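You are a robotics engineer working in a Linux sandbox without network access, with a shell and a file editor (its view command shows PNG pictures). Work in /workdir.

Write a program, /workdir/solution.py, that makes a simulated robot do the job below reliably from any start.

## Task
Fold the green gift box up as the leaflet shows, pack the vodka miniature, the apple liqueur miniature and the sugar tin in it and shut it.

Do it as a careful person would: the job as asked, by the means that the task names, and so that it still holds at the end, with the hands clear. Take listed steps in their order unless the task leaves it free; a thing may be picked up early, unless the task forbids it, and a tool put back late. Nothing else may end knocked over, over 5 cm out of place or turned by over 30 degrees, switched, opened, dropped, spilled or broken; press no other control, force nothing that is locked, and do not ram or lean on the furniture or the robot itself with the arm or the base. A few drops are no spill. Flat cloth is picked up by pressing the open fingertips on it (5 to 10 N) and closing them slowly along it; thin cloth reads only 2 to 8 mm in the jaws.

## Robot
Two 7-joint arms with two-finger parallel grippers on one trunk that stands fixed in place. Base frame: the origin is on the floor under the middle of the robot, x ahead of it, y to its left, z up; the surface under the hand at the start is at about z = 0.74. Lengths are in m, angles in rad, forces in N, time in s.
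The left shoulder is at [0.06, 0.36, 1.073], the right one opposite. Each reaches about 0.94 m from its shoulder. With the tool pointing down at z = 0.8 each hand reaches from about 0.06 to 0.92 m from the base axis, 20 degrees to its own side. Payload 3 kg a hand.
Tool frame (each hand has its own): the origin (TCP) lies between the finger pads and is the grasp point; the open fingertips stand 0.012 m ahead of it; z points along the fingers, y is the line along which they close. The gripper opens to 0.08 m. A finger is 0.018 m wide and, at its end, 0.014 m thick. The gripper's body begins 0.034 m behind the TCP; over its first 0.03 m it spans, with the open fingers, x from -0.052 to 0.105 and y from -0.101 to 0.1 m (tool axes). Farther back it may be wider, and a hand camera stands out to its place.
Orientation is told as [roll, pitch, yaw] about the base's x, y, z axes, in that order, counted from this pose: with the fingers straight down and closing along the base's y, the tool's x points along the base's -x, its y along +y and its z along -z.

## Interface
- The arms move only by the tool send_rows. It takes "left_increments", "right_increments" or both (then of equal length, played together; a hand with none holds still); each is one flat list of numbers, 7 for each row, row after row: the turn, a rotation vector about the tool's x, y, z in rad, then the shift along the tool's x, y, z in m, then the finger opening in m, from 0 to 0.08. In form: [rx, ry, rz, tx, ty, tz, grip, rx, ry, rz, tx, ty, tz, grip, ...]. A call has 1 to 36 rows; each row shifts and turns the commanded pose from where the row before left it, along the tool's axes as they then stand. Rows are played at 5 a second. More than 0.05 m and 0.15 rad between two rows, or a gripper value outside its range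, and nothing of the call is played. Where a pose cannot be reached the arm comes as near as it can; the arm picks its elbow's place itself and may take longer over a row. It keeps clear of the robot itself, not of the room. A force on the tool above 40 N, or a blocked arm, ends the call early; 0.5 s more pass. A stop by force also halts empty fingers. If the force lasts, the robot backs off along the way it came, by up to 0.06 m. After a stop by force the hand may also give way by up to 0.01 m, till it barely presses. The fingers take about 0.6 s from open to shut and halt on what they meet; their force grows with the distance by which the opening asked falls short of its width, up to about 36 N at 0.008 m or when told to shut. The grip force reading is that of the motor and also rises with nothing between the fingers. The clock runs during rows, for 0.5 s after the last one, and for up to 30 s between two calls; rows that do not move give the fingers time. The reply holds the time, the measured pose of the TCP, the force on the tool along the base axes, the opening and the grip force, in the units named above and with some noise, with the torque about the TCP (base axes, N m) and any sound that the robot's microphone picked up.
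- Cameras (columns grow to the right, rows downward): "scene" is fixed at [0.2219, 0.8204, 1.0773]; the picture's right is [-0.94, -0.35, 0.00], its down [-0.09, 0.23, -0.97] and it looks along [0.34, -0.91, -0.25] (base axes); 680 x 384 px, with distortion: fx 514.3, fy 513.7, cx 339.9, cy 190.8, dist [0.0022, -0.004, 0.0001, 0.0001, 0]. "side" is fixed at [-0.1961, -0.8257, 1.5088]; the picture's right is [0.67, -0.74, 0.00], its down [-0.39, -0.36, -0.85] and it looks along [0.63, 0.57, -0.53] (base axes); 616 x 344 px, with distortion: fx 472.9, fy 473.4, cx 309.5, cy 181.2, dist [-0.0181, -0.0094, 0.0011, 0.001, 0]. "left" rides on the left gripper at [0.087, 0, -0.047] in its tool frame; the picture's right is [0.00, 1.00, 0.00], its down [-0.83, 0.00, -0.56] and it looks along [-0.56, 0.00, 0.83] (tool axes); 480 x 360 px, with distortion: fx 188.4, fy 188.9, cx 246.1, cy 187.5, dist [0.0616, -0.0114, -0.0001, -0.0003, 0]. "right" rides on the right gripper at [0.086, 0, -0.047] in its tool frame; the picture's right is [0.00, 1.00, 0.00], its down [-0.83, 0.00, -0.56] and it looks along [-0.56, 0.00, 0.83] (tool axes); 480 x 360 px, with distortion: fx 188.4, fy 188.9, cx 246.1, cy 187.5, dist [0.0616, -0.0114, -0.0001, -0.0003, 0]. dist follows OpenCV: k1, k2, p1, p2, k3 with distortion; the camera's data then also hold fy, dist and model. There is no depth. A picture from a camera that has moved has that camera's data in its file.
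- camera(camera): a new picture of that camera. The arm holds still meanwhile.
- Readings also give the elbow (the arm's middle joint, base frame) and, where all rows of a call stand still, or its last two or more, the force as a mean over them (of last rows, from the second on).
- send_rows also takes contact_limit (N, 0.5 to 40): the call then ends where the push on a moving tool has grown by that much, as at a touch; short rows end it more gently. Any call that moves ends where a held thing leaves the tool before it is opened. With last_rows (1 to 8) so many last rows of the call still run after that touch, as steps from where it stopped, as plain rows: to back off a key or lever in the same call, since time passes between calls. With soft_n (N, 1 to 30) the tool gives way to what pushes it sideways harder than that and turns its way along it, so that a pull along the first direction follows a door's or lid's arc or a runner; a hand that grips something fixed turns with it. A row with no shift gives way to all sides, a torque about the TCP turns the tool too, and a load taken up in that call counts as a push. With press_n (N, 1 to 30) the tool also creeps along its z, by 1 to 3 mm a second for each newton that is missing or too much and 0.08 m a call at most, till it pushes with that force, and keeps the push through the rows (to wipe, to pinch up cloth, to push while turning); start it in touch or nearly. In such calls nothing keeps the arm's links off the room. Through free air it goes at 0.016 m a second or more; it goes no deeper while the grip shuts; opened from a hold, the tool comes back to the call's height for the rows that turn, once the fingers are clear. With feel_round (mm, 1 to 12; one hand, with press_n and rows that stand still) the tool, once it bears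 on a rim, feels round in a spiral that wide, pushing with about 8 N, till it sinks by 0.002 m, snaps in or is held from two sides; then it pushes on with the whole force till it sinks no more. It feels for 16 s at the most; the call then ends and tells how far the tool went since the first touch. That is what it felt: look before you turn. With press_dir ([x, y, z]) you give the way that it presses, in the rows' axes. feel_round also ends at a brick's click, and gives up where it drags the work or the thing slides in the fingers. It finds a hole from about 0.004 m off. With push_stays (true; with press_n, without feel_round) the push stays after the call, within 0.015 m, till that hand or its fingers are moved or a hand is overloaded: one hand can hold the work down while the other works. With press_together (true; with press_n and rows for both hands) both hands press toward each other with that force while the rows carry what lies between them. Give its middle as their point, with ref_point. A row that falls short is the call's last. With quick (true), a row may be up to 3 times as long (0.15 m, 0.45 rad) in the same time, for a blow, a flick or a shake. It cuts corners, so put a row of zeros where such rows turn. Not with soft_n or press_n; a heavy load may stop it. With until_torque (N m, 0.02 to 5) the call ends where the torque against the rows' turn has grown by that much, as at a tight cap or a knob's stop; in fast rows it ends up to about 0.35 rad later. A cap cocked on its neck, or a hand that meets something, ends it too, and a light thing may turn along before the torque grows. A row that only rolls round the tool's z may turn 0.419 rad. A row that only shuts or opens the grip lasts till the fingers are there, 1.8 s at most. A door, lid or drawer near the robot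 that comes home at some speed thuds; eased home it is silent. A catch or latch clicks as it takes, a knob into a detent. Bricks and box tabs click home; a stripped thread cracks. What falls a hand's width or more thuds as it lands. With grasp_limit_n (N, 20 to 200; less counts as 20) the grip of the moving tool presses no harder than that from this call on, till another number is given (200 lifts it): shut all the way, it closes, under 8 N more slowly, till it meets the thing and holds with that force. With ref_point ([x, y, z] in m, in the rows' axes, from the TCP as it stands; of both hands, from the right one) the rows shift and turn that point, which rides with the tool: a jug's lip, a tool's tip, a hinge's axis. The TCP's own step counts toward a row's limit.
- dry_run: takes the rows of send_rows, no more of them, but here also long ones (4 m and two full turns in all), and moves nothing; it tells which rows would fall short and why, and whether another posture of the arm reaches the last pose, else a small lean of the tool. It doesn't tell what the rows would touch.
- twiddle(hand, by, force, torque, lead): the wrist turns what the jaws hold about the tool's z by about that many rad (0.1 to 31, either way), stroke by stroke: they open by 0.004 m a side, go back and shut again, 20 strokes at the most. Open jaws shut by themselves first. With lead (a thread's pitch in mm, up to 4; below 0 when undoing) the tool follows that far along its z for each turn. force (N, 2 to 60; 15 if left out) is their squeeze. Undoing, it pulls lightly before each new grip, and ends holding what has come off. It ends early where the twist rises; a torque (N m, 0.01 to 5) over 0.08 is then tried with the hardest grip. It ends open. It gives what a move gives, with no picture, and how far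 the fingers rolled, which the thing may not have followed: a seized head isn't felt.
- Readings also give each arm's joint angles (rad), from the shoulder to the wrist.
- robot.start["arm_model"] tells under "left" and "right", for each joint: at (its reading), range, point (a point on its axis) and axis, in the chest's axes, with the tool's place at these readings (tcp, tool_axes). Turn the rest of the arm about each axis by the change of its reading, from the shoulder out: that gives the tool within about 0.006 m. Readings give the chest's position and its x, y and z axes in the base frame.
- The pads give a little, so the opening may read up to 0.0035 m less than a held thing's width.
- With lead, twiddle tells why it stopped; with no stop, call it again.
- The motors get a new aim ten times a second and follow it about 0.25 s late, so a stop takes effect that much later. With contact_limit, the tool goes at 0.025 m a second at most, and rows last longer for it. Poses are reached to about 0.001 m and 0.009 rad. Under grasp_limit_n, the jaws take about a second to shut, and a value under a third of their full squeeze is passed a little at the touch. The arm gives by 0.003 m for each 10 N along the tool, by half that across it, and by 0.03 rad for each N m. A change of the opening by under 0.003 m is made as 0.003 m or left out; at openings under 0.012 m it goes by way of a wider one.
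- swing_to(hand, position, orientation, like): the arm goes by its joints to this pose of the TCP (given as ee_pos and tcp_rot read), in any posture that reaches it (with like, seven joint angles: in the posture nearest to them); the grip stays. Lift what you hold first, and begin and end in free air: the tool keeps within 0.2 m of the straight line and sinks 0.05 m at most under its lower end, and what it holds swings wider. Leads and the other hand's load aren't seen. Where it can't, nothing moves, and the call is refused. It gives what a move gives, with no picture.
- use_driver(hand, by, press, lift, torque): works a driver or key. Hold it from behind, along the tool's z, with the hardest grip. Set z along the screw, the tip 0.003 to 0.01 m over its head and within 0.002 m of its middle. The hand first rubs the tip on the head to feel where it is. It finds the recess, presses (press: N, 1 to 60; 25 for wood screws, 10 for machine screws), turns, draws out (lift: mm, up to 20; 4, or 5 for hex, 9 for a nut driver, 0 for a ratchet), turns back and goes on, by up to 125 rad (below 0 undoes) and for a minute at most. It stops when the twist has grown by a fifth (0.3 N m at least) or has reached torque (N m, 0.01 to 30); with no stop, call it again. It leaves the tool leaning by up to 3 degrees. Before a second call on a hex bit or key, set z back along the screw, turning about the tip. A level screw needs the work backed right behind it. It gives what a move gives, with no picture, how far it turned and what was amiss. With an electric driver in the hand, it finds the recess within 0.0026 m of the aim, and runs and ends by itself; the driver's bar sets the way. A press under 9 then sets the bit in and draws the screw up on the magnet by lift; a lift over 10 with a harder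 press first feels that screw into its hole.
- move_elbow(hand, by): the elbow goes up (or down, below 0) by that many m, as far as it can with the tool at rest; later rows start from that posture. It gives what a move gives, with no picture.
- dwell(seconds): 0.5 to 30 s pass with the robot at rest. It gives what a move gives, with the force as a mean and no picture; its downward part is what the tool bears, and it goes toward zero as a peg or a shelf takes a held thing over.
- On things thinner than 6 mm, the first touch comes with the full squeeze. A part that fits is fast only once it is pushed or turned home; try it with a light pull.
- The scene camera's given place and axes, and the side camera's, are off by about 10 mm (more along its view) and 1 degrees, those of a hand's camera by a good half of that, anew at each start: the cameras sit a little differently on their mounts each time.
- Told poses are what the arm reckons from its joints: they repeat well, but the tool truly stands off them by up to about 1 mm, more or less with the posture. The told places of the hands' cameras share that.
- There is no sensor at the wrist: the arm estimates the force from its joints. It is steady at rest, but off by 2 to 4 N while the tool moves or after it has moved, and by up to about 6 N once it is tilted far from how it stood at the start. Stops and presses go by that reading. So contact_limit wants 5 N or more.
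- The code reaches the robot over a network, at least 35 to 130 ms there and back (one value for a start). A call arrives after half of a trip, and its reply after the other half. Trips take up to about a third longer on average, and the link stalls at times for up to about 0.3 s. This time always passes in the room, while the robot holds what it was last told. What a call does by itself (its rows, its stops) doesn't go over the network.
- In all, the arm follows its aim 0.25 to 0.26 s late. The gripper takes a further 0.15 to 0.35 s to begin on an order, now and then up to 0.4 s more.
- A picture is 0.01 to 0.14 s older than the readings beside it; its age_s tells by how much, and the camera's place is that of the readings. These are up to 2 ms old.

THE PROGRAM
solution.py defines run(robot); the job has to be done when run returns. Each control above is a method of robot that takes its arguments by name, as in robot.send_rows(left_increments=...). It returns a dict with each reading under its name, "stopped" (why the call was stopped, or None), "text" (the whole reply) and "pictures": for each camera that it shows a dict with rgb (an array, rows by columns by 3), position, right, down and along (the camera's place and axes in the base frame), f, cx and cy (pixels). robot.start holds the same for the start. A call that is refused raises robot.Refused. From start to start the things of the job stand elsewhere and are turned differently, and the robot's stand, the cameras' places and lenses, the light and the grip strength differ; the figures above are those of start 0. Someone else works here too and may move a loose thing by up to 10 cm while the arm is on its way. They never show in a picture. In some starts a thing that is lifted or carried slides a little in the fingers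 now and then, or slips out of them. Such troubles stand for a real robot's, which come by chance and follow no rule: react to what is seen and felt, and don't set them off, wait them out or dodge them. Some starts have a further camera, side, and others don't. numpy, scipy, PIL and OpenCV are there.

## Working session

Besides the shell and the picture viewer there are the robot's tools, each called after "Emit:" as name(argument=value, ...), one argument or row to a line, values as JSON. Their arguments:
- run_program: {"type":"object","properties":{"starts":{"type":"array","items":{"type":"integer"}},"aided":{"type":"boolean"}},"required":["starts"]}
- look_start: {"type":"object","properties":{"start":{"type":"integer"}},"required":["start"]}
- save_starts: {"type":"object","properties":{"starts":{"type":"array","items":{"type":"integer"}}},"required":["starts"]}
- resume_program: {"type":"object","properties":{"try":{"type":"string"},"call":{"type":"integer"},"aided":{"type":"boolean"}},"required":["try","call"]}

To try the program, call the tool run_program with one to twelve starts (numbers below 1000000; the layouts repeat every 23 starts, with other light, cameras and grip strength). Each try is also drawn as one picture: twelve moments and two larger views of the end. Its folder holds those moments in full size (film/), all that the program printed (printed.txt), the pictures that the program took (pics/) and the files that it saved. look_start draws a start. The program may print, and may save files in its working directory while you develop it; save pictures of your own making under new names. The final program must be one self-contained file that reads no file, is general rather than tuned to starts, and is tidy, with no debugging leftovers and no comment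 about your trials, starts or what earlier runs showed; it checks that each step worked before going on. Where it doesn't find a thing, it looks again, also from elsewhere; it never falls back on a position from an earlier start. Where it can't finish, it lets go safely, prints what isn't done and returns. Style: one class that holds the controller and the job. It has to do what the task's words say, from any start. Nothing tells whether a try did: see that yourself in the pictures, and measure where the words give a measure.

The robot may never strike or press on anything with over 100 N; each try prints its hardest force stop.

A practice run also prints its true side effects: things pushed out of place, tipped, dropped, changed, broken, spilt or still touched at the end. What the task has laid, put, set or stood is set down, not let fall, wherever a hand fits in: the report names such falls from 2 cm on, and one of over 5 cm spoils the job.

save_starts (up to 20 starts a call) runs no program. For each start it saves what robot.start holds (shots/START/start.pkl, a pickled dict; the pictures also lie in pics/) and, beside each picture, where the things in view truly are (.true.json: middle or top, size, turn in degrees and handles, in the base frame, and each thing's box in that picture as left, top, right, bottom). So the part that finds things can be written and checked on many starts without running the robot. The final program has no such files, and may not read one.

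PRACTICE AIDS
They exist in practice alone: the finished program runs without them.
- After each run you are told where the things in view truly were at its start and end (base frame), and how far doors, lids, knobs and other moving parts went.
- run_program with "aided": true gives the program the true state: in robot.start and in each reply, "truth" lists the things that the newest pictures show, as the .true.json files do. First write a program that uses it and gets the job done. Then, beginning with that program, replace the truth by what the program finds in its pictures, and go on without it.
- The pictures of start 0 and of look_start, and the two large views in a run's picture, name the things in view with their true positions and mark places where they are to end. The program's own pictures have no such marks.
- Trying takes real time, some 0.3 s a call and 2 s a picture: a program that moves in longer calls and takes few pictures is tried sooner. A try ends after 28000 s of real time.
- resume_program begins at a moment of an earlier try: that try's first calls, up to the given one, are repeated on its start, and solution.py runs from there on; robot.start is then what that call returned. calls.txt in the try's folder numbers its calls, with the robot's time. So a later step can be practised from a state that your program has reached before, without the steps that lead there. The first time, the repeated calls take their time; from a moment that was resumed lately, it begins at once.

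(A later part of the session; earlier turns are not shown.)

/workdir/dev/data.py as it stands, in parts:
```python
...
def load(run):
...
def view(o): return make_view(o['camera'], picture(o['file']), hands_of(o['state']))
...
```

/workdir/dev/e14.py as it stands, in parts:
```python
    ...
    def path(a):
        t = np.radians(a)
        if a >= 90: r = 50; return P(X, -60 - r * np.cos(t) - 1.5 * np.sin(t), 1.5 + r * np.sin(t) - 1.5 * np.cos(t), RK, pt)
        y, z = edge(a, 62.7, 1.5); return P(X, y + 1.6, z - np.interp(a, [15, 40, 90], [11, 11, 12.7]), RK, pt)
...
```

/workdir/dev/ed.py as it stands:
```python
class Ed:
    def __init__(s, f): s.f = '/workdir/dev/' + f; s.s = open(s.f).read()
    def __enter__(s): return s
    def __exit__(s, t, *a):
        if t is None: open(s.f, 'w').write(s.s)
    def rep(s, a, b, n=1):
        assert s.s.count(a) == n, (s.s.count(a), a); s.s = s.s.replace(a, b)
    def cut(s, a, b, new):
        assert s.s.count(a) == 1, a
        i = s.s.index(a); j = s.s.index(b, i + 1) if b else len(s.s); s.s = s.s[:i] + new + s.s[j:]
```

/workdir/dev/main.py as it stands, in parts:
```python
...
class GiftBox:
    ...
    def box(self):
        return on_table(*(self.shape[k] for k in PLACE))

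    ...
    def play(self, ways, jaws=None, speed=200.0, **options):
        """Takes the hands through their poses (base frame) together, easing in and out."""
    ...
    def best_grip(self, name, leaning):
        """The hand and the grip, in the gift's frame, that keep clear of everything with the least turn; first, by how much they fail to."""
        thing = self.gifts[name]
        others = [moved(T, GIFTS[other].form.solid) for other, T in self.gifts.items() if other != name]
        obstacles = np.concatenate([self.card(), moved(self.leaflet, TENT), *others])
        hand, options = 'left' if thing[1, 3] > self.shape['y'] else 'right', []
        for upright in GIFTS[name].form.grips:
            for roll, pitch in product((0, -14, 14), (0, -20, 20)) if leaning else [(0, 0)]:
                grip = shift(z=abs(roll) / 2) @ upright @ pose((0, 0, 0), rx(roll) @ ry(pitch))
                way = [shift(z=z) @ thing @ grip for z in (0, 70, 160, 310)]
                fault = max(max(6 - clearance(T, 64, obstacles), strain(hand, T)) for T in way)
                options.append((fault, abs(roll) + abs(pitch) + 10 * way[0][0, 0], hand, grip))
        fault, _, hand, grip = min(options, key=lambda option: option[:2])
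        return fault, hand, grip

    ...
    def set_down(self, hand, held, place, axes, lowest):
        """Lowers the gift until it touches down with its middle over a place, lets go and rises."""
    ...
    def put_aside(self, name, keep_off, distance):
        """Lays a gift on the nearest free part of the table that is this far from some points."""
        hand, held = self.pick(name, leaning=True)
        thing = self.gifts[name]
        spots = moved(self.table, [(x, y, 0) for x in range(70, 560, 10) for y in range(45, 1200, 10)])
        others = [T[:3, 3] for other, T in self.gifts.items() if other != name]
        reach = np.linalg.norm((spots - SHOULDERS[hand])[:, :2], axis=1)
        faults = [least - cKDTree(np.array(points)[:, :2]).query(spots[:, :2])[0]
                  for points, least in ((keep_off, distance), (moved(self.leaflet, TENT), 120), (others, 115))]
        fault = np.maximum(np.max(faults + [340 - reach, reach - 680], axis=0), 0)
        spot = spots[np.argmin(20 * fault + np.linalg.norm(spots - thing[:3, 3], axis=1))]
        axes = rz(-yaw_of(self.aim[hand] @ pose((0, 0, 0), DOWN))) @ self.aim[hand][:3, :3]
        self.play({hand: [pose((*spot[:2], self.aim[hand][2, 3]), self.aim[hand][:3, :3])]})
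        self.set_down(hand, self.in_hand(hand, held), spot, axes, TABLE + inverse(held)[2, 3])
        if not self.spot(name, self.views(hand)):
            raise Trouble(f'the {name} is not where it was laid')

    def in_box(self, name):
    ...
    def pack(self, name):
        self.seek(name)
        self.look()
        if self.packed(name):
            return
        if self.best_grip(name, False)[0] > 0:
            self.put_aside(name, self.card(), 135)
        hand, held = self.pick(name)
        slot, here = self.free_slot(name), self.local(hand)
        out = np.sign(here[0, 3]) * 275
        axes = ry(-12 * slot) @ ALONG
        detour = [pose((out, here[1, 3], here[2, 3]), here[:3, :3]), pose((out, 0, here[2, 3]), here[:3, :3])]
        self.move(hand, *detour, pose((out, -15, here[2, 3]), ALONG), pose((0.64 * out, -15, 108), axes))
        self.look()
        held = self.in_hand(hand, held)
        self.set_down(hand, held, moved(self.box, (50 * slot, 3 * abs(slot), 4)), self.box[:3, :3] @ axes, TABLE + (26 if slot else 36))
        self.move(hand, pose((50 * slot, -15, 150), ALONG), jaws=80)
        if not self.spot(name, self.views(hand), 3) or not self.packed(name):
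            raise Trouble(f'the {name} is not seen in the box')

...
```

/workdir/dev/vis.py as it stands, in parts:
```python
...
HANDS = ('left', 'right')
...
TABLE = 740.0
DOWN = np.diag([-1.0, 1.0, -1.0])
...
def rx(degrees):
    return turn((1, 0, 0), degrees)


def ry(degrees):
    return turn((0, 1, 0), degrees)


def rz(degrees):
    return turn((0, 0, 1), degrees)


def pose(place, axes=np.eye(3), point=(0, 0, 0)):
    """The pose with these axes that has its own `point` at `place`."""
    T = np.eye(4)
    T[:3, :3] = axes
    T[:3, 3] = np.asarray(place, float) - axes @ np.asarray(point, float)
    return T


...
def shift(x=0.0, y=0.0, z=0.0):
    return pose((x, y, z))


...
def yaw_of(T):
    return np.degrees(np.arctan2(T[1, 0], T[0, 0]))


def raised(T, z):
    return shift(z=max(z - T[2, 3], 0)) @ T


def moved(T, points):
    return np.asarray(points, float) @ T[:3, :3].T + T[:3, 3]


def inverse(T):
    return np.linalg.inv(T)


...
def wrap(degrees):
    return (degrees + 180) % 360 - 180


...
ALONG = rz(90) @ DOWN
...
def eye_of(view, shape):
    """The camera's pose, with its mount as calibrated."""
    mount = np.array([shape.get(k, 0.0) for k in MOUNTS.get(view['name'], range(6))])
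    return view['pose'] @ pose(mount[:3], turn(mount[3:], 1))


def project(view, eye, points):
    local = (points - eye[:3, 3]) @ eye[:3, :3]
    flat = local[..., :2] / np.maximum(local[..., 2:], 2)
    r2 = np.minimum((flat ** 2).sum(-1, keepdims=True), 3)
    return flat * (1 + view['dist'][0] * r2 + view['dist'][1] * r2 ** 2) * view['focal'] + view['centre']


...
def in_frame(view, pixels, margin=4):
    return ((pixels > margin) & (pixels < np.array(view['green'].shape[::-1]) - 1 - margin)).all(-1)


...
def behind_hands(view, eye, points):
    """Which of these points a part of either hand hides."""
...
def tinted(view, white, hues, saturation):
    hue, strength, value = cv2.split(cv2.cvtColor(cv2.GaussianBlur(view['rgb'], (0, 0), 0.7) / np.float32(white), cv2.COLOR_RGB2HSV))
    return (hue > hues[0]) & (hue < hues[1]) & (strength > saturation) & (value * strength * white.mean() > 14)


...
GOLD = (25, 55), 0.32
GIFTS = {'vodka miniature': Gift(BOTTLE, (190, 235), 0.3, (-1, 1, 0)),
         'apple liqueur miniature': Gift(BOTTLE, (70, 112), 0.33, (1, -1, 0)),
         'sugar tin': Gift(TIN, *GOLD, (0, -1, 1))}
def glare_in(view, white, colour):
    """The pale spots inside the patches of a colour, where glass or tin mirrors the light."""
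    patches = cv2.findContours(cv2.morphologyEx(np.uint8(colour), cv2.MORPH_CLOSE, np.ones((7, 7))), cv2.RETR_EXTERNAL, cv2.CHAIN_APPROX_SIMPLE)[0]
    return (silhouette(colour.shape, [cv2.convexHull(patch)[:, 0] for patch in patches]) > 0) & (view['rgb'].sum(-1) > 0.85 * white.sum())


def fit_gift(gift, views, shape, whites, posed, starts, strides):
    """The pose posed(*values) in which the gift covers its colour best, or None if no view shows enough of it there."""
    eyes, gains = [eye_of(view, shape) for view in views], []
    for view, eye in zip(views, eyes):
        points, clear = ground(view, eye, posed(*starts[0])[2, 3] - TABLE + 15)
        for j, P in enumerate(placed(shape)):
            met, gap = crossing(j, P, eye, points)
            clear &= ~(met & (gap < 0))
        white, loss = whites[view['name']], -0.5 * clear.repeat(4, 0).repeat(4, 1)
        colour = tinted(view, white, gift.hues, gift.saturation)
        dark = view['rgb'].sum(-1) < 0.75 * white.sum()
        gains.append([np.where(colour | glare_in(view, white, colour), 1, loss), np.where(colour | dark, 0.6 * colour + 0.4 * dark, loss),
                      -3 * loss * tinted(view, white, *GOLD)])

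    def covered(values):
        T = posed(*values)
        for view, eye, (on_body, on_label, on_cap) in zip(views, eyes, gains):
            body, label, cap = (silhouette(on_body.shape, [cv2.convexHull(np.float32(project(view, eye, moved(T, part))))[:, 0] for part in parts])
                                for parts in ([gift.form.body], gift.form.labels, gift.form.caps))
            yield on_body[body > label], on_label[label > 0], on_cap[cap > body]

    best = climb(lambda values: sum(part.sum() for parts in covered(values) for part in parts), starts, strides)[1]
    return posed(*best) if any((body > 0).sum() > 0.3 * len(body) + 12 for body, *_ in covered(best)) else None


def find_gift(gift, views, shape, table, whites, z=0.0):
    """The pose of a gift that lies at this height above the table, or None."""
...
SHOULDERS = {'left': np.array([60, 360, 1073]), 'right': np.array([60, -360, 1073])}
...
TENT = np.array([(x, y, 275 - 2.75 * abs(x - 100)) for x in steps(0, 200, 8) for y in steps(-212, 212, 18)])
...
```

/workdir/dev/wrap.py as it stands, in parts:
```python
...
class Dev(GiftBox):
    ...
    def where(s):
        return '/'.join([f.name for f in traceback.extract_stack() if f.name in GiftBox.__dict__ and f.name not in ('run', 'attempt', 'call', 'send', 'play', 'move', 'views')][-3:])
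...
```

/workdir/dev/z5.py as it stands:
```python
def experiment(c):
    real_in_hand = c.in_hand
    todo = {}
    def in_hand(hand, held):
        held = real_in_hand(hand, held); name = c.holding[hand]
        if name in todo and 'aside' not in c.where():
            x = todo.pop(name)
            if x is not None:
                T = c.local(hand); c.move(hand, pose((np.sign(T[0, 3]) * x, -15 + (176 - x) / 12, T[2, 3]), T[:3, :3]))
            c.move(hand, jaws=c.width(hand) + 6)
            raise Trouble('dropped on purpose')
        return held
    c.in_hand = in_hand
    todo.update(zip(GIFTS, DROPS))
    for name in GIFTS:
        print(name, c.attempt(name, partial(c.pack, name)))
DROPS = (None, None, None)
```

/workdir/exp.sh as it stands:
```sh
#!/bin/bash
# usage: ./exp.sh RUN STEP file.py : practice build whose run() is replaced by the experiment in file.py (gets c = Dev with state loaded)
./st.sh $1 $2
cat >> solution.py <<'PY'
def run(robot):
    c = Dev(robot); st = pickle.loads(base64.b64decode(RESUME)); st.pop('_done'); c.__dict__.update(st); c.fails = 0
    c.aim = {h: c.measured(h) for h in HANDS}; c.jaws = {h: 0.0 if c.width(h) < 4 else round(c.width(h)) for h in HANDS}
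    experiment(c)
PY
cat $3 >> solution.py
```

```bash
cd /workdir && (timeout 550 python3 dev/dry.py 0 1 2 3 4 5 6 7 8 9 10 > /tmp/d1.txt 2>&1 &  timeout 550 python3 dev/dry.py 11 12 13 14 15 16 17 18 19 20 21 22 > /tmp/d2.txt 2>&1; wait); cat /tmp/d1.txt /tmp/d2.txt | grep -v "^The box" | cut -c1-420
```

```text
0 calls 329 t 669 [518. 112. -93.]    dev2 r [ -79   45 -204] dev4 l [ -73  -68 -203] sugar tin leaning=True fault 0 tilt 0 dev10 l [  7 -28 -10] dev23 l [ 14 -38  -9] dev120 l [  5  18 -27] dev192 l [ 29 -13   0] dev206 r [ 54 -23  29] dev207 l [ 29 -13   0] dev208 l [ 29 -13   0] dev222 r [ 25 -11   3] dev223 l [ 29 -13   0] dev225 l [ 14 -38  -8]
1 calls 303 t 619 [470.  30. -90.]    dev2 r [ -80   43 -203] dev4 l [ -67  -60 -194] pry_front[0, 11, 40] dev94 l [  4  19 -26] dev180 r [ 31 -13   8]
2 calls 303 t 623 [470.  -2. -87.]    dev2 l [ -78  -51 -198] dev4 r [ -75   61 -200] pry_front[0, 11, 40] dev94 l [  7  19 -23] dev180 r [ 26 -15  10]
3 calls 341 t 686 [462.  68. -87.]    dev1 l [ -64  -30 -189] dev3 r [ -59   30 -200] sugar tin leaning=True fault 0 tilt 0 dev8 r [29 13  0] dev22 r [29 13  0] pry_front[0, 11, 40] dev119 l [ -1  18 -26] vodka miniature leaning=True fault 0 tilt 20 dev218 r [ 42 -21  25]
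4 calls 303 t 621 [454. 142. -93.]    dev2 r [ -75   51 -194] dev4 l [ -72  -34 -204] dev94 l [ -5  15 -30] dev166 l [ 34 -16   0] dev180 r [ 54 -13   3] dev181 l [ 34 -16   0] dev182 l [ 34 -16   0] dev196 r [ 24   0 -14] dev197 l [ 34 -16   0] dev199 l [ 24 -15   0]
5 calls 303 t 622 [494. 168. -87.]    dev2 r [ -70   42 -195] dev4 l [ -74  -54 -203] dev94 l [ -4  16 -30] dev166 l [ 39 -18   1] dev180 r [ 53  -7 -27] dev181 l [ 39 -18   1] dev182 l [ 39 -18   1] dev196 r [31 -7 -8] dev197 l [ 39 -18   1] dev199 l [ 12 -23  -1] dev237 r [88 -9 43]
6 calls 303 t 619 [502.  -0. -90.]    dev2 l [ -80  -41 -202] dev4 r [ -73   52 -205] pry_front[0, 11, 40] dev94 l [ 11  18 -23] dev180 r [ 25 -14   9] dev183 r [  7  24 -11]
7 calls 303 t 621 [470.  88. -87.]    dev2 r [ -80   42 -203] dev4 l [ -73  -61 -205] dev94 l [ -1  18 -27] dev166 l [ 25 -11  -1] dev180 r [ 39 -11   1] dev181 l [ 25 -11  -1] dev182 l [ 25 -11  -1] dev197 l [ 25 -11  -1] dev199 l [  8 -32  -8]
8 calls 303 t 621 [438.  40. -90.]    dev2 r [ -75   59 -196] dev4 l [ -74  -63 -203] pry_front[0, 11, 40] dev94 l [  1  18 -26] dev180 r [ 34 -13   9]
9 calls 303 t 620 [438. 102. -93.]    dev2 r [ -61   52 -188] dev4 l [ -77  -57 -203] pry_front[0, 11, 40] dev94 l [ -4  16 -29] dev166 l [ 27 -12   0] dev180 r [ 47 -14   9] dev181 l [ 27 -12   0] dev182 l [ 27 -12   0] dev197 l [ 27 -12   0] dev199 l [ 10 -32 -10]
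10 calls 333 t 673 [470. 108. -87.]    dev2 r [ -78   51 -203] dev4 l [ -76  -54 -203] sugar tin leaning=True fault 0 tilt 0 dev23 l [ 15 -25  -1] dev124 l [ -3  17 -28] dev196 l [ 28 -13   0] dev210 r [ 45 -12   3] dev211 l [ 28 -13   0] dev212 l [ 28 -13   0] dev227 l [ 28 -13   0] dev229 l [ 15 -24  -1]
11 calls 302 t 619 [390. 202. -93.]    dev2 r [ -78   31 -202] dev3 l [ -63  -62 -211] pry_front {'right stand': 125} pry_front {'right stand': 126} overbend_front {'right stand': 121} hold_front {'left shoulder': 293} hover {'left shoulder': 294} overbend_front_ear {'left shoulder': 294} dev93 l [-12  10 -30] dev165 l [ 47 -21   2] dev179 r [ 75 -10   6] dev180 l [ 47 -21   2] dev181 l [ 47 -21   2] dev195 r [43 -2 
12 calls 303 t 621 [462.  30. -90.]    dev2 l [ -78  -32 -200] dev4 r [ -73   50 -205] pry_front[0, 11, 40] dev94 l [  4  18 -26] dev180 r [ 34 -18  17]
13 calls 321 t 644 [518.  80. -90.]    dev2 l [ -75  -56 -194] dev4 r [ -77   42 -202] sugar tin leaning=True fault 0 tilt 0 dev112 l [  6  19 -26] dev184 l [ 23 -11  -1] dev198 r [ 40 -16   9] dev199 l [ 23 -11  -1] dev200 l [ 23 -11  -1] dev215 l [ 23 -11  -1] dev217 l [  4 -25  -7]
14 calls 303 t 619 [462.  -0. -90.]    dev2 l [ -68  -43 -192] dev4 r [ -75   51 -205] pry_front[0, 11, 40] dev94 l [  7  18 -24] dev180 r [ 27 -14  10]
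15 calls 303 t 623 [470. 110. -90.]    dev2 r [ -78   52 -198] dev4 l [ -78  -38 -205] dev94 l [ -2  17 -29] dev166 l [ 28 -13   0] dev180 r [ 29   1 -36] dev181 l [ 28 -13   0] dev182 l [ 28 -13   0] dev197 l [ 28 -13   0] dev199 l [ 15 -36  -9]
16 calls 303 t 621 [462. 100. -90.]    dev2 r [ -66   54 -192] dev4 l [ -75  -58 -203] dev94 l [ -2  17 -28] dev166 l [ 27 -12   0] dev167 r [ 22   4 -12] dev180 r [ 35  -3 -18] dev181 l [ 27 -12   0] dev182 l [ 27 -12   0] dev197 l [ 27 -12   0] dev199 l [ 10 -25  -2]
17 calls 303 t 621 [422. 110. -90.]    dev2 r [ -79   50 -200] dev4 l [ -77  -40 -202] pry_front[0, 11, 40] dev94 l [ -7  16 -28] dev166 l [ 28 -13   0] dev180 r [ 54 -21  28] dev181 l [ 28 -13   0] dev182 l [ 28 -13   0] dev197 l [ 28 -13   0] dev199 l [ 10 -34  -7]
18 calls 302 t 618 [502.  60. -90.]    dev1 r [ -75   50 -201] dev3 l [ -74  -65 -203] pry_front[0, 11, 40] dev93 l [  5  18 -26] dev179 r [ 37 -16  12]
19 calls 314 t 647 [446. 142. -93.]    dev2 r [ -77   41 -197] dev3 l [ -76  -46 -205] dev105 l [ -5  15 -30] dev177 l [ 34 -16   0] dev191 r [ 51 -10  -4] dev192 l [ 34 -16   0] dev193 l [ 34 -16   0] dev207 r [ 10   9 -37] dev208 l [ 34 -16   0]
20 calls 345 t 709 [478.  38. -87.]    dev2 l [ -67  -53 -193] dev4 r [ -73   66 -205] sugar tin leaning=True fault 0 tilt 0 dev22 l [ 12 -35 -12] pry_front[0, 11, 40] dev136 l [  4  19 -25] dev222 r [29 -9  0] dev241 l [ 12 -34 -10]
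21 calls 316 t 649 [470.  10. -90.]    dev2 l [ -76  -47 -195] dev4 r [ -70   57 -210] pry_front[0, 11, 40] dev94 l [  7  19 -24] vodka miniature leaning=True fault 0 tilt 14 dev193 r [ 28 -13   8]
22 calls 303 t 620 [454.  62. -93.]    dev2 l [ -67  -53 -192] dev4 r [ -76   57 -198] pry_front[0, 11, 40] dev94 l [  1  18 -27] dev180 r [ 37 -13   8] dev199 l [ 20 -15 -10]
```

```bash
cd /workdir && cat dev/crops.py | head -20; cat > dev/upt.py <<'EOF'
"""fits on the upturned bottle of a resumed run: python3 dev/upt.py RUN STATE.pkl"""
import sys, warnings; warnings.simplefilter('ignore'); sys.path.insert(0,'/workdir/dev')
from data import *
run=sys.argv[1]; st=pickle.load(open(sys.argv[2],'rb')); ims=[]; S=160
for o in load(run):
    for name,g in GIFTS.items():
        t=o['truth'].get(name)
        if not t or t['at']!=o['n'] or t['tilt']<150 or o['camera'] not in HANDS or 'look' in o['by']: continue
        v=view(o); e=eye_of(v,o['shape']); c=np.array(t['centre'])*1e3
        if not in_frame(v,project(v,e,c[None]),30).all() or behind_hands(v,e,c[None])[0] or np.linalg.norm(e[:3,3]-c)>560: continue
        T=find_gift(g,[v],o['shape'],st['table'],st['whites'])
        print(o['n'],o['by'][-5:],round(np.linalg.norm(e[:3,3]-c)),None if T is None else ((T[:2,3]-c[:2]).round(),round(wrap(yaw_of(T)-t['yaw']))),end=' | ')
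        w=st['whites'][v['name']]; col=tinted(v,w,g.hues,g.saturation); m=np.dstack([col,glare_in(v,w,col),v['rgb'].sum(-1)<.75*w.sum()]).astype('u1')*200
        P=project(v,e,c+np.array([(50,0,0),(-50,0,0),(0,50,0),(0,-50,0)])); cc=(P.min(0)+P.max(0))/2; z=S/2/(np.ptp(P,axis=0).max()*0.7); M=np.array([[z,0,S/2-z*cc[0]],[0,z,S/2-z*cc[1]]]); two=[]
        for src in (np.uint8(v['rgb'][...,::-1]),m):
            im=cv2.warpAffine(src,M,(S,S))
            if T is not None and src is m: cv2.polylines(im,[np.int32((cv2.convexHull(np.float32(project(v,e,moved(T,g.form.body))))[:,0]-cc)*z+S/2)],True,(255,255,255),1)
            two.append(im)
        ims.append(np.vstack(two))
ims=ims[:16]
while len(ims)%8: ims.append(ims[0]*0)
cv2.imwrite('/workdir/v/m.png',np.vstack([np.hstack(ims[i:i+8]) for i in range(0,len(ims),8)]))
EOF
python3 dev/upt.py 082_start219 runs/080_start219/after_6.pkl
```

```text
import sys; sys.path.insert(0,'/workdir/dev')
from data import *
from tools import mont
def gift_pose(o,name):
    t=o['truth'].get(name)
    if not t or t['at']<o['n']-2 or t['tilt']>2: return None
    c=np.array(t['centre'])*1e3
    return pose((c[0],c[1],c[2]-10),rz(t['yaw']))
if __name__=='__main__':
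    ims=[]
    for run,name,ns in [('069_start10','vodka miniature',(263,264,270)),('069_start21','vodka miniature',(238,244,246,256,261,288)),('069_start21','apple liqueur miniature',(293,299,301,313,339))]+[(r,nm,None) for r in ('069_start0','069_start3') for nm in ('vodka miniature','apple liqueur miniature')]:
        O=load(run)
        if ns is None: ns=[o['n'] for o in O if name in o['tag'] and o['camera']=='right' and ('pick' in o['by'] or 'seek' in o['by'])][:3]
        for o in O:
            if o['n'] in ns:
                T=gift_pose(o,name)
                if T is None: continue
                v=view(o); e=eye_of(v,o['shape']); P=project(v,e,moved(T,BOTTLE.solid)); c=(P.min(0)+P.max(0))/2; r=np.ptp(P,axis=0).max()*0.7; z=150/r
                M=np.array([[z,0,150-z*c[0]],[0,z,150-z*c[1]]]); im=cv2.warpAffine(np.uint8(v['rgb'][...,::-1]),M,(300,300),flags=cv2.INTER_CUBIC)
                for pts in (cv2.convexHull(np.float32(project(v,e,moved(T,BOTTLE.body))))[:,0],project(v,e,moved(T,BOTTLE.label))): cv2.polylines(im,[np.int32((pts-c)*z+150)],True,(0,0,255),1)
251 rview 511 (array([ 3., -1.]), -176) | 252 rview 398 (array([ 4., -7.]), 137) | 258 /pick 268 (array([13., 18.]), -131) | 264 rview 451 (array([-0.,  1.]), 176) | 270 /pick 268 (array([21., 35.]), -124) | 276 rview 505 (array([28., 32.]), -130) | 282 /pick 229 (array([ -4., -11.]), 41) | 288 rview 468 None | 294 /pick 268 (array([17., 23.]), -138) | 299 rview 511 (array([ 1., -1.]), -178) | 300 rview 397 (array([-4., -4.]), 5) | 306 /pick 267 (array([20., 34.]), -121) | 312 rview 469 None | 318 /pick 344 (array([-0.,  3.]), -179) | 320 /pick 272 (array([1., 3.]), -177) | 331 rview 512 (array([2., 0.]), -177) | 332 rview 397 (array([ 4., -6.]), 142) | 338 /pick 315 (array([0., 3.]), -178) | 340 /pick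 235 (array([-1.,  3.]), -180) | 347 _hand 183 (array([ 3., -1.]), 179) | 357 rview 452 None | 363 /pick 246 (array([15., 41.]), -121) | 365 /pick 149 None | 370 _hand 174 (array([3., 1.]), 177) | 375 aside 210 (array([5., 4.]), 178) | 465 rview 467 None | 489 rview 517 (array([ 1., -1.]), -177) | 490 rview 397 (array([-1., -6.]), 29) | 496 /pick 453 None | 
```

View /workdir/v/m.png

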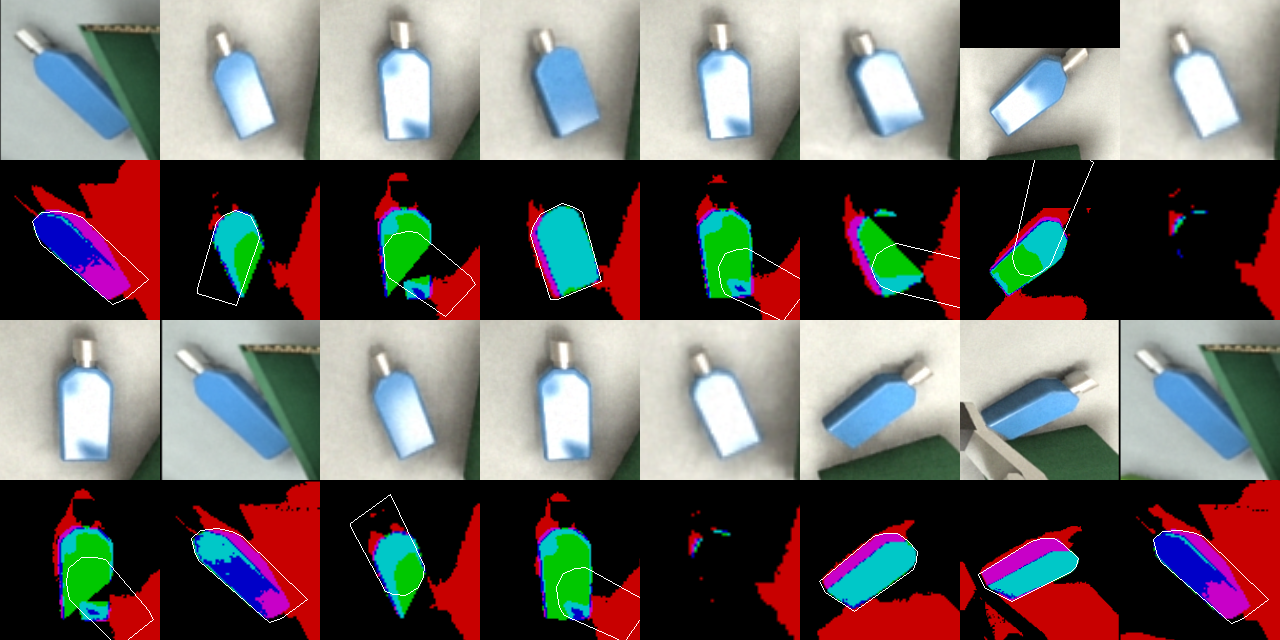

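```bash
cd /workdir && timeout 280 python3 dev/gifteval.py '069*' '070*' '074*' '075*'; cd dev && python3 - <<'EOF'
from ed import Ed
with Ed('vis.py') as e:
    e.rep("""        dark = view['rgb'].sum(-1) < 0.75 * white.sum()
        gains.append([np.where(colour | glare_in(view, white, colour), 1, loss), np.where(colour | dark, 0.6 * colour + 0.4 * dark, loss),
                      -3 * loss * tinted(view, white, *GOLD)])
""","""        colour, dark = colour | glare_in(view, white, colour), view['rgb'].sum(-1) < 0.75 * white.sum()
        gains.append([np.where(colour, 1, loss), np.where(colour | dark, 0.6 * colour + 0.4 * dark, loss), -3 * loss * tinted(view, white, *GOLD)])
""")
EOF
cd ..; python3 dev/upt.py 082_start219 runs/080_start219/after_6.pkl; echo; timeout 280 python3 dev/gifteval.py '069*' '070*' '074*' '075*'
```

```text
far: vodka 29 bad 0 mean [1.7 1.9] max [4.7 4. ] | apple 25 bad 0 mean [2.2 2. ] max [5.3 5. ] | sugar 14 bad 3 mean [2.5 0. ] max [4.5 0. ] | 
near: vodka 71 bad 0 mean [1.3 0.9] max [3.2 3. ] | apple 60 bad 0 mean [1.4 0.6] max [3.3 2. ] | sugar 59 bad 5 mean [1.5 0. ] max [3.4 0. ] | 
box: vodka 26 bad 0 mean [1.5 0.7] max [3.4 2. ] | apple 26 bad 1 mean [1.7 0.4] max [3.7 1. ] | sugar 24 bad 0 mean [4.4 0. ] max [7.8 0. ] | 
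held: vodka 26 bad 0 mean [2.2 0. ] max [4.3 0. ] | apple 25 bad 0 mean [2.1 0. ] max [4.2 0. ] | sugar 27 bad 0 mean [1.5 0. ] max [3.3 0. ] | 
[('06920', 378, 'sugar', 'box', 7, 0), ('06922', 294, 'sugar', 'box', 6, 0), ('0693', 427, 'sugar', 'box', 6, 0), ('0701', 350, 'sugar', 'box', 6, 0), ('0706', 299, 'sugar', 'far', 99, 0), ('0706', 306, 'sugar', 'near', 99, 0), ('074100', 292, 'sugar', 'box', 6, 0), ('074101', 296, 'sugar', 'box', 6, 0), ('074104', 318, 'sugar', 'far', 99, 0), ('074104', 325, 'sugar', 'near', 99, 0), ('074104', 340, 'sugar', 'box', 6, 0), ('074105', 276, 'sugar', 'near', 99, 0), ('074106', 282, 'sugar', 'far', 99, 0), ('074106', 289, 'sugar', 'near', 99, 0), ('075110', 277, 'sugar', 'near', 99, 0), ('075111', 339, 'sugar', 'box', 8, 0), ('075119', 295, 'apple', 'box', 26, 179)] 58
251 rview 511 (array([ 2., -1.]), -178) | 252 rview 398 (array([-4., -3.]), -179) | 258 /pick 268 (array([2., 2.]), -180) | 264 rview 451 (array([1., 1.]), -176) | 270 /pick 268 (array([ 0., -0.]), -179) | 276 rview 505 (array([25.,  5.]), 22) | 282 /pick 229 (array([1., 2.]), -178) | 288 rview 468 None | 294 /pick 268 (array([3., 1.]), -177) | 299 rview 511 (array([ 1., -1.]), -178) | 300 rview 397 (array([ 2., -2.]), 171) | 306 /pick 267 (array([3., 1.]), 179) | 312 rview 469 None | 318 /pick 344 (array([1., 3.]), -178) | 320 /pick 272 (array([1., 3.]), -177) | 331 rview 512 (array([ 3., -2.]), -177) | 332 rview 397 (array([1., 0.]), -178) | 338 /pick 315 (array([0., 3.]), -178) | 340 /pick 235 (array([-0.,  2.]), -178) | 347 _hand 183 (array([ 3., -1.]), 179) | 357 rview 452 None | 363 /pick 246 (array([15., 41.]), -121) | 365 /pick 149 None | 370 _hand 174 (array([3., 1.]), 177) | 375 aside 210 (array([8., 6.]), -180) | 465 rview 467 None | 489 rview 517 (array([ 2.,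 -2.]), -180) | 490 rview 397 (array([2., 1.]), -178) | 496 /pick 453 None | 
far: vodka 29 bad 0 mean [1.7 2.1] max [3.6 5. ] | apple 25 bad 0 mean [2.4 1.6] max [5.8 5. ] | sugar 14 bad 3 mean [2.5 0. ] max [4.5 0. ] | 
near: vodka 71 bad 0 mean [1.3 0.9] max [2.6 3. ] | apple 60 bad 0 mean [1.3 0.5] max [3.1 2. ] | sugar 59 bad 5 mean [1.5 0. ] max [3.4 0. ] | 
box: vodka 26 bad 0 mean [1.4 0.7] max [3.4 2. ] | apple 26 bad 1 mean [1.7 0.4] max [3.7 1. ] | sugar 24 bad 0 mean [4.4 0. ] max [7.8 0. ] | 
held: vodka 26 bad 0 mean [2.2 0. ] max [4.3 0. ] | apple 25 bad 0 mean [2.1 0. ] max [4.2 0. ] | sugar 27 bad 0 mean [1.5 0. ] max [3.3 0. ] | 
[('06920', 378, 'sugar', 'box', 7, 0), ('06922', 294, 'sugar', 'box', 6, 0), ('0693', 427, 'sugar', 'box', 6, 0), ('0701', 350, 'sugar', 'box', 6, 0), ('0706', 299, 'sugar', 'far', 99, 0), ('0706', 306, 'sugar', 'near', 99, 0), ('074100', 292, 'sugar', 'box', 6, 0), ('074101', 296, 'sugar', 'box', 6, 0), ('074104', 318, 'sugar', 'far', 99, 0), ('074104', 325, 'sugar', 'near', 99, 0), ('074104', 340, 'sugar', 'box', 6, 0), ('074105', 276, 'sugar', 'near', 99, 0), ('074106', 282, 'sugar', 'far', 99, 0), ('074106', 289, 'sugar', 'near', 99, 0), ('075110', 277, 'sugar', 'near', 99, 0), ('075111', 339, 'sugar', 'box', 8, 0), ('075119', 295, 'apple', 'box', 26, 179)] 58
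```

```bash
cd /workdir && python3 dev/gm.py 0706:tin:299 0706:tin:306 074104:tin:325 074105:tin:276 074106:tin:289 075110:tin:277 075119:apple:295
```

```text
(no output)
```

View /workdir/v/m.png

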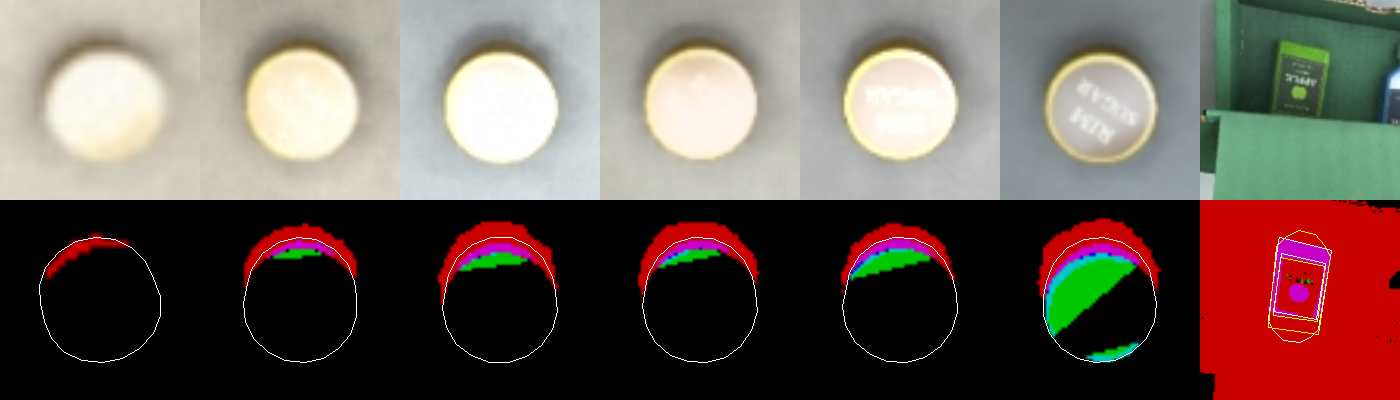

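```bash
cd /workdir/dev && python3 - <<'EOF'
from ed import Ed
with Ed('main.py') as e:
    e.rep("""product((0, -14, 14), (0, -20, 20)) if leaning else [(0, 0)]:
                grip = shift(z=abs(roll) / 2) @ upright @ pose""","""product((0, -11, 11), (0, -20, 20)) if leaning else [(0, 0)]:
                grip = raised(upright, 23 if roll else 0) @ pose""")
    e.rep("""        reach = np.linalg.norm((spots - SHOULDERS[hand])[:, :2], axis=1)
        faults = [least - cKDTree(np.array(points)[:, :2]).query(spots[:, :2])[0]
                  for points, least in ((keep_off, distance), (moved(self.leaflet, TENT), 120), (others, 115))]
        fault = np.maximum(np.max(faults + [340 - reach, reach - 680], axis=0), 0)
        spot = spots[np.argmin(20 * fault + np.linalg.norm(spots - thing[:3, 3], axis=1))]
        axes = rz(-yaw_of(self.aim[hand] @ pose((0, 0, 0), DOWN))) @ self.aim[hand][:3, :3]
""","""        axes = rz(-yaw_of(self.aim[hand] @ pose((0, 0, 0), DOWN))) @ self.aim[hand][:3, :3]
        faults = [least - cKDTree(np.array(points)[:, :2]).query(spots[:, :2])[0]
                  for points, least in ((keep_off, distance), (moved(self.leaflet, TENT), 120), (others, 115))]
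        faults += [np.abs(np.linalg.norm((spots - 207 * T[:3, 2] - SHOULDERS[hand])[:, :2], axis=1) - 510) - 170 for T in (self.aim[hand], axes, DOWN)]
        spot = spots[np.argmin(20 * np.max(faults, axis=0, initial=0) + np.linalg.norm(spots - thing[:3, 3], axis=1))]
""")
    e.rep("""TABLE + inverse(held)[2, 3])
        if not self.spot(name""","""TABLE + inverse(held)[2, 3])
        self.play({hand: [pose(spot + (0, 0, 125), DOWN)]})
        if not self.spot(name""")
    e.rep("""        axes = ry(-12 * slot) @ ALONG
        detour""","""        detour""")
    e.rep("pose((0.64 * out, -15, 108), axes))","pose((0.8 * out, -15, 108), ALONG))")
    e.rep("""        held = self.in_hand(hand, held)
        self.set_down(hand, held, moved(self.box, (50 * slot, 3 * abs(slot), 4)), self.box[:3, :3] @ axes, TABLE""","""        held, axes = self.in_hand(hand, held), self.box[:3, :3] @ ry(-12 * slot) @ ALONG
        self.set_down(hand, held, moved(self.box, (50 * slot, 3 * abs(slot), 4)), axes, TABLE""")
EOF
cd ..; (python3 dev/dry.py 0 3 10 > /tmp/d1.txt 2>&1 & python3 dev/dry.py 13 20 21 > /tmp/d2.txt 2>&1; wait); cat /tmp/d1.txt /tmp/d2.txt | sed -E 's/dev[0-9]+ [lr] \[[^]]*\]//g'
sed -i 's/(176 - x) \/ 12/(220 - x) \/ 12/; s/^DROPS = .*/DROPS = (175, 140, 175)/' dev/z5.py; ./exp.sh 080_start219 6 dev/z5.py
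```

```text
The box is folded, packed and shut.
0 calls 330 t 670 [518. 112. -93.]      sugar tin leaning=True fault 0 tilt 0          
The box is folded, packed and shut.
3 calls 343 t 689 [462.  68. -87.]      sugar tin leaning=True fault 0 tilt 0   pry_front[0, 11, 40]  vodka miniature leaning=True fault 0 tilt 20 
The box is folded, packed and shut.
10 calls 334 t 674 [470. 108. -87.]      sugar tin leaning=True fault 0 tilt 0        
The box is folded, packed and shut.
13 calls 322 t 645 [518.  80. -90.]      sugar tin leaning=True fault 0 tilt 0       
The box is folded, packed and shut.
20 calls 346 t 710 [478.  38. -87.]      sugar tin leaning=True fault 0 tilt 0  pry_front[0, 11, 40]   
The box is folded, packed and shut.
21 calls 317 t 652 [470.  10. -90.]      pry_front[0, 11, 40]  vodka miniature leaning=True fault 0 tilt 23 
resume 080_start219 call 220
```

```bash
cd /workdir/dev && python3 - <<'EOF'
from ed import Ed
with Ed('main.py') as e:
    e.rep("""product((0, -11, 11), (0, -20, 20)) if leaning else [(0, 0)]:
                grip = raised(upright, 23 if roll else 0) @ pose((0, 0, 0), rx(roll) @ ry(pitch))
""","""product((0, -13, 13), (0, -20, 20)) if leaning else [(0, 0)]:
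                grip = upright @ pose((0, 0, 0), rx(roll) @ ry(pitch))
                grip = raised(grip, np.abs(grip[2, :3]) @ (9, 46, 13))  # the lowest fingertip corner stays off the table
""")
EOF
cd ..; python3 dev/dry.py 21 3 | sed -E 's/dev[0-9]+ [lr] \[[^]]*\]//g'; ./exp.sh 080_start219 6 dev/z5.py
```

```text
The box is folded, packed and shut.
21 calls 317 t 651 [470.  10. -90.]      pry_front[0, 11, 40]  vodka miniature leaning=True fault 0 tilt 13 
The box is folded, packed and shut.
3 calls 343 t 689 [462.  68. -87.]      sugar tin leaning=True fault 0 tilt 0   pry_front[0, 11, 40]  vodka miniature leaning=True fault 0 tilt 20 
resume 080_start219 call 220
```

Emit:
resume_program(
  try="080_start219",
  call=219,
  aided=true,
)

```text
start 219: the program ran to its end; ended at 898 s after 248 calls; force stops 5, the hardest at 63 N; side effects: mini liqueur was dropped, not set down; apple liqueur miniature was let fall 8 cm into its place; picture: runs/083_start219/film.png
truly, at the start (base frame, m): green gift box middle [0.398, -0.053, 0.741], turned -109.0 degrees; vodka miniature middle [0.39, -0.343, 0.75], turned 102.0 degrees; green gift box inside top [0.401, -0.054, 0.743], turned -109.0 degrees; apple liqueur miniature middle [0.567, -0.289, 0.75], turned -26.0 degrees; sugar tin middle [0.634, 0.282, 0.749], turned -133.0 degrees; green gift box left outer wall middle [0.441, 0.075, 0.741], turned to 0.0 degrees (shut 90.0, open 0.0); green gift box left front ear middle [0.352, 0.097, 0.741], turned to -0.0 degrees (shut 90.0, open 0.0); green gift box left wall top middle [0.453, 0.108, 0.741], turned to 0.0 degrees (shut 90.0, open 0.0); green gift box right lid wing middle [0.536, -0.222, 0.741], turned to 0.0 degrees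 (shut 90.0, open 0.0); green gift box right back ear middle [0.443, -0.203, 0.741], turned to 0.0 degrees (shut 90.0, open 0.0); green gift box left inner wall middle [0.464, 0.14, 0.741], turned to 0.0 degrees (shut 90.0, open 0.0); green gift box left back ear middle [0.526, 0.038, 0.741], turned to 0.0 degrees (shut 90.0, open 0.0); green gift box front wall middle [0.31, -0.023, 0.741], turned to 0.0 degrees (shut 90.0, open 0.0); green gift box back wall middle [0.486, -0.083, 0.741], turned to -0.0 degrees (shut 90.0, open 0.0); green gift box right inner wall middle [0.332, -0.246, 0.741], turned to 0.0 degrees (shut 90.0, open 0.0); green gift box right wall top middle [0.343, -0.214, 0.741], turned to 0.0 degrees (shut 90.0, open 0.0)
truly, at the end (base frame, m): green gift box middle [0.462, 0.032, 0.741], turned -89.0 degrees; vodka miniature middle [0.461, 0.082, 0.753], turned 91.0 degrees; green gift box inside top [0.466, 0.032, 0.743], turned -89.0 degrees; apple liqueur miniature middle [0.458, -0.112, 0.75], turned -89.0 degrees; sugar tin middle [0.462, 0.03, 0.752], turned -133.0 degrees; green gift box lid middle [0.525, 0.032, 0.864], turned to -0.2 degrees (shut 90.0, open 0.0); green gift box tuck flap middle [0.526, 0.032, 0.952], turned to 0.0 degrees (shut 90.0, open 0.0); green gift box front wall middle [0.4, 0.031, 0.773], turned to 90.1 degrees (shut 90.0, open 0.0); green gift box right wall top middle [0.463, -0.069, 0.805], turned to 87.5 degrees (shut 90.0, open 0.0); green gift box left wall top middle [0.461, 0.132, 0.805], turned to 89.0 degrees (shut 90.0, open 0.0); green gift box right lid wing middle [0.526, -0.083, 0.865], turned to 0.1 degrees (shut 90.0, open 0.0); green gift box back wall middle [0.523, 0.032, 0.773],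 turned to 89.4 degrees (shut 90.0, open 0.0); green gift box left lid wing middle [0.523, 0.148, 0.865], turned to 0.2 degrees (shut 90.0, open 0.0); green gift box right inner wall middle [0.463, -0.065, 0.774], turned to 91.8 degrees (shut 90.0, open 0.0); green gift box left inner wall middle [0.461, 0.128, 0.774], turned to 90.4 degrees (shut 90.0, open 0.0); green gift box right outer wall middle [0.463, -0.072, 0.773], turned to 89.6 degrees (shut 90.0, open 0.0)
truly, parts that move: green gift box left outer wall turns from 90 (shut) to 0 (open) degrees: 0 at the start, 0 to 89.6 on the way, 89.6 at the end; green gift box left front ear turns from 90 (shut) to 0 (open) degrees: -0 at the start, -0 to 89.5 on the way, 89.5 at the end; green gift box left wall top turns from 90 (shut) to 0 (open) degrees: 0 at the start, 0 to 89 on the way, 89 at the end; green gift box right lid wing turns from 90 (shut) to 0 (open) degrees: 0 at the start, 0 to 0.1 on the way, 0.1 at the end; green gift box right back ear turns from 90 (shut) to 0 (open) degrees: 0 at the start, 0 to 89.5 on the way, 89.5 at the end; green gift box left inner wall turns from 90 (shut) to 0 (open) degrees: 0 at the start, 0 to 90.7 on the way, 90.4 at the end; green gift box left back ear turns from 90 (shut) to 0 (open) degrees: 0 at the start, 0 to 89.5 on the way, 89.5 at the end; green gift box front wall turns from 90 (shut) to 0 (open) degrees: 0 at the start, 0 to 90.2 on the way, 90.1 at the end
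Could not vodka miniature: dropped on purpose
  (call 244)
vodka miniature True
Could not apple liqueur miniature: dropped on purpose
  (call 314)
Could not apple liqueur miniature: stopped in row 5 (right hand): the force on the tool passed its limit at 48 N (the readings are from after the stop); the commanded pose is now the measured one
  (call 332)
Could not apple liqueur miniature: stopped in row 5 (right hand): the force on the tool passed its limit at 59 N (the readings are from after the stop); the commanded pose is now the measured one
  (call 348)
Could not apple liqueur miniature: stopped in row 5 (right hand): the force on the tool passed its limit at 63 N (the readings are from after the stop); the commanded pose is now the measured one
  (call 364)
Could not apple liqueur miniature: stopped in row 5 (right hand): the force on the tool passed its limit at 53 N (the readings are from after the stop); the commanded pose is now the measured one
  (call 380)
Could not apple liqueur miniature: stopped in row 5 (right hand): the force on the tool passed its limit at 47 N (the readings are from after the stop); the commanded pose is now the measured one
  (call 396)
apple liqueur miniature False
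Could not sugar tin: dropped on purpose
  (call 420)
sugar tin True
```

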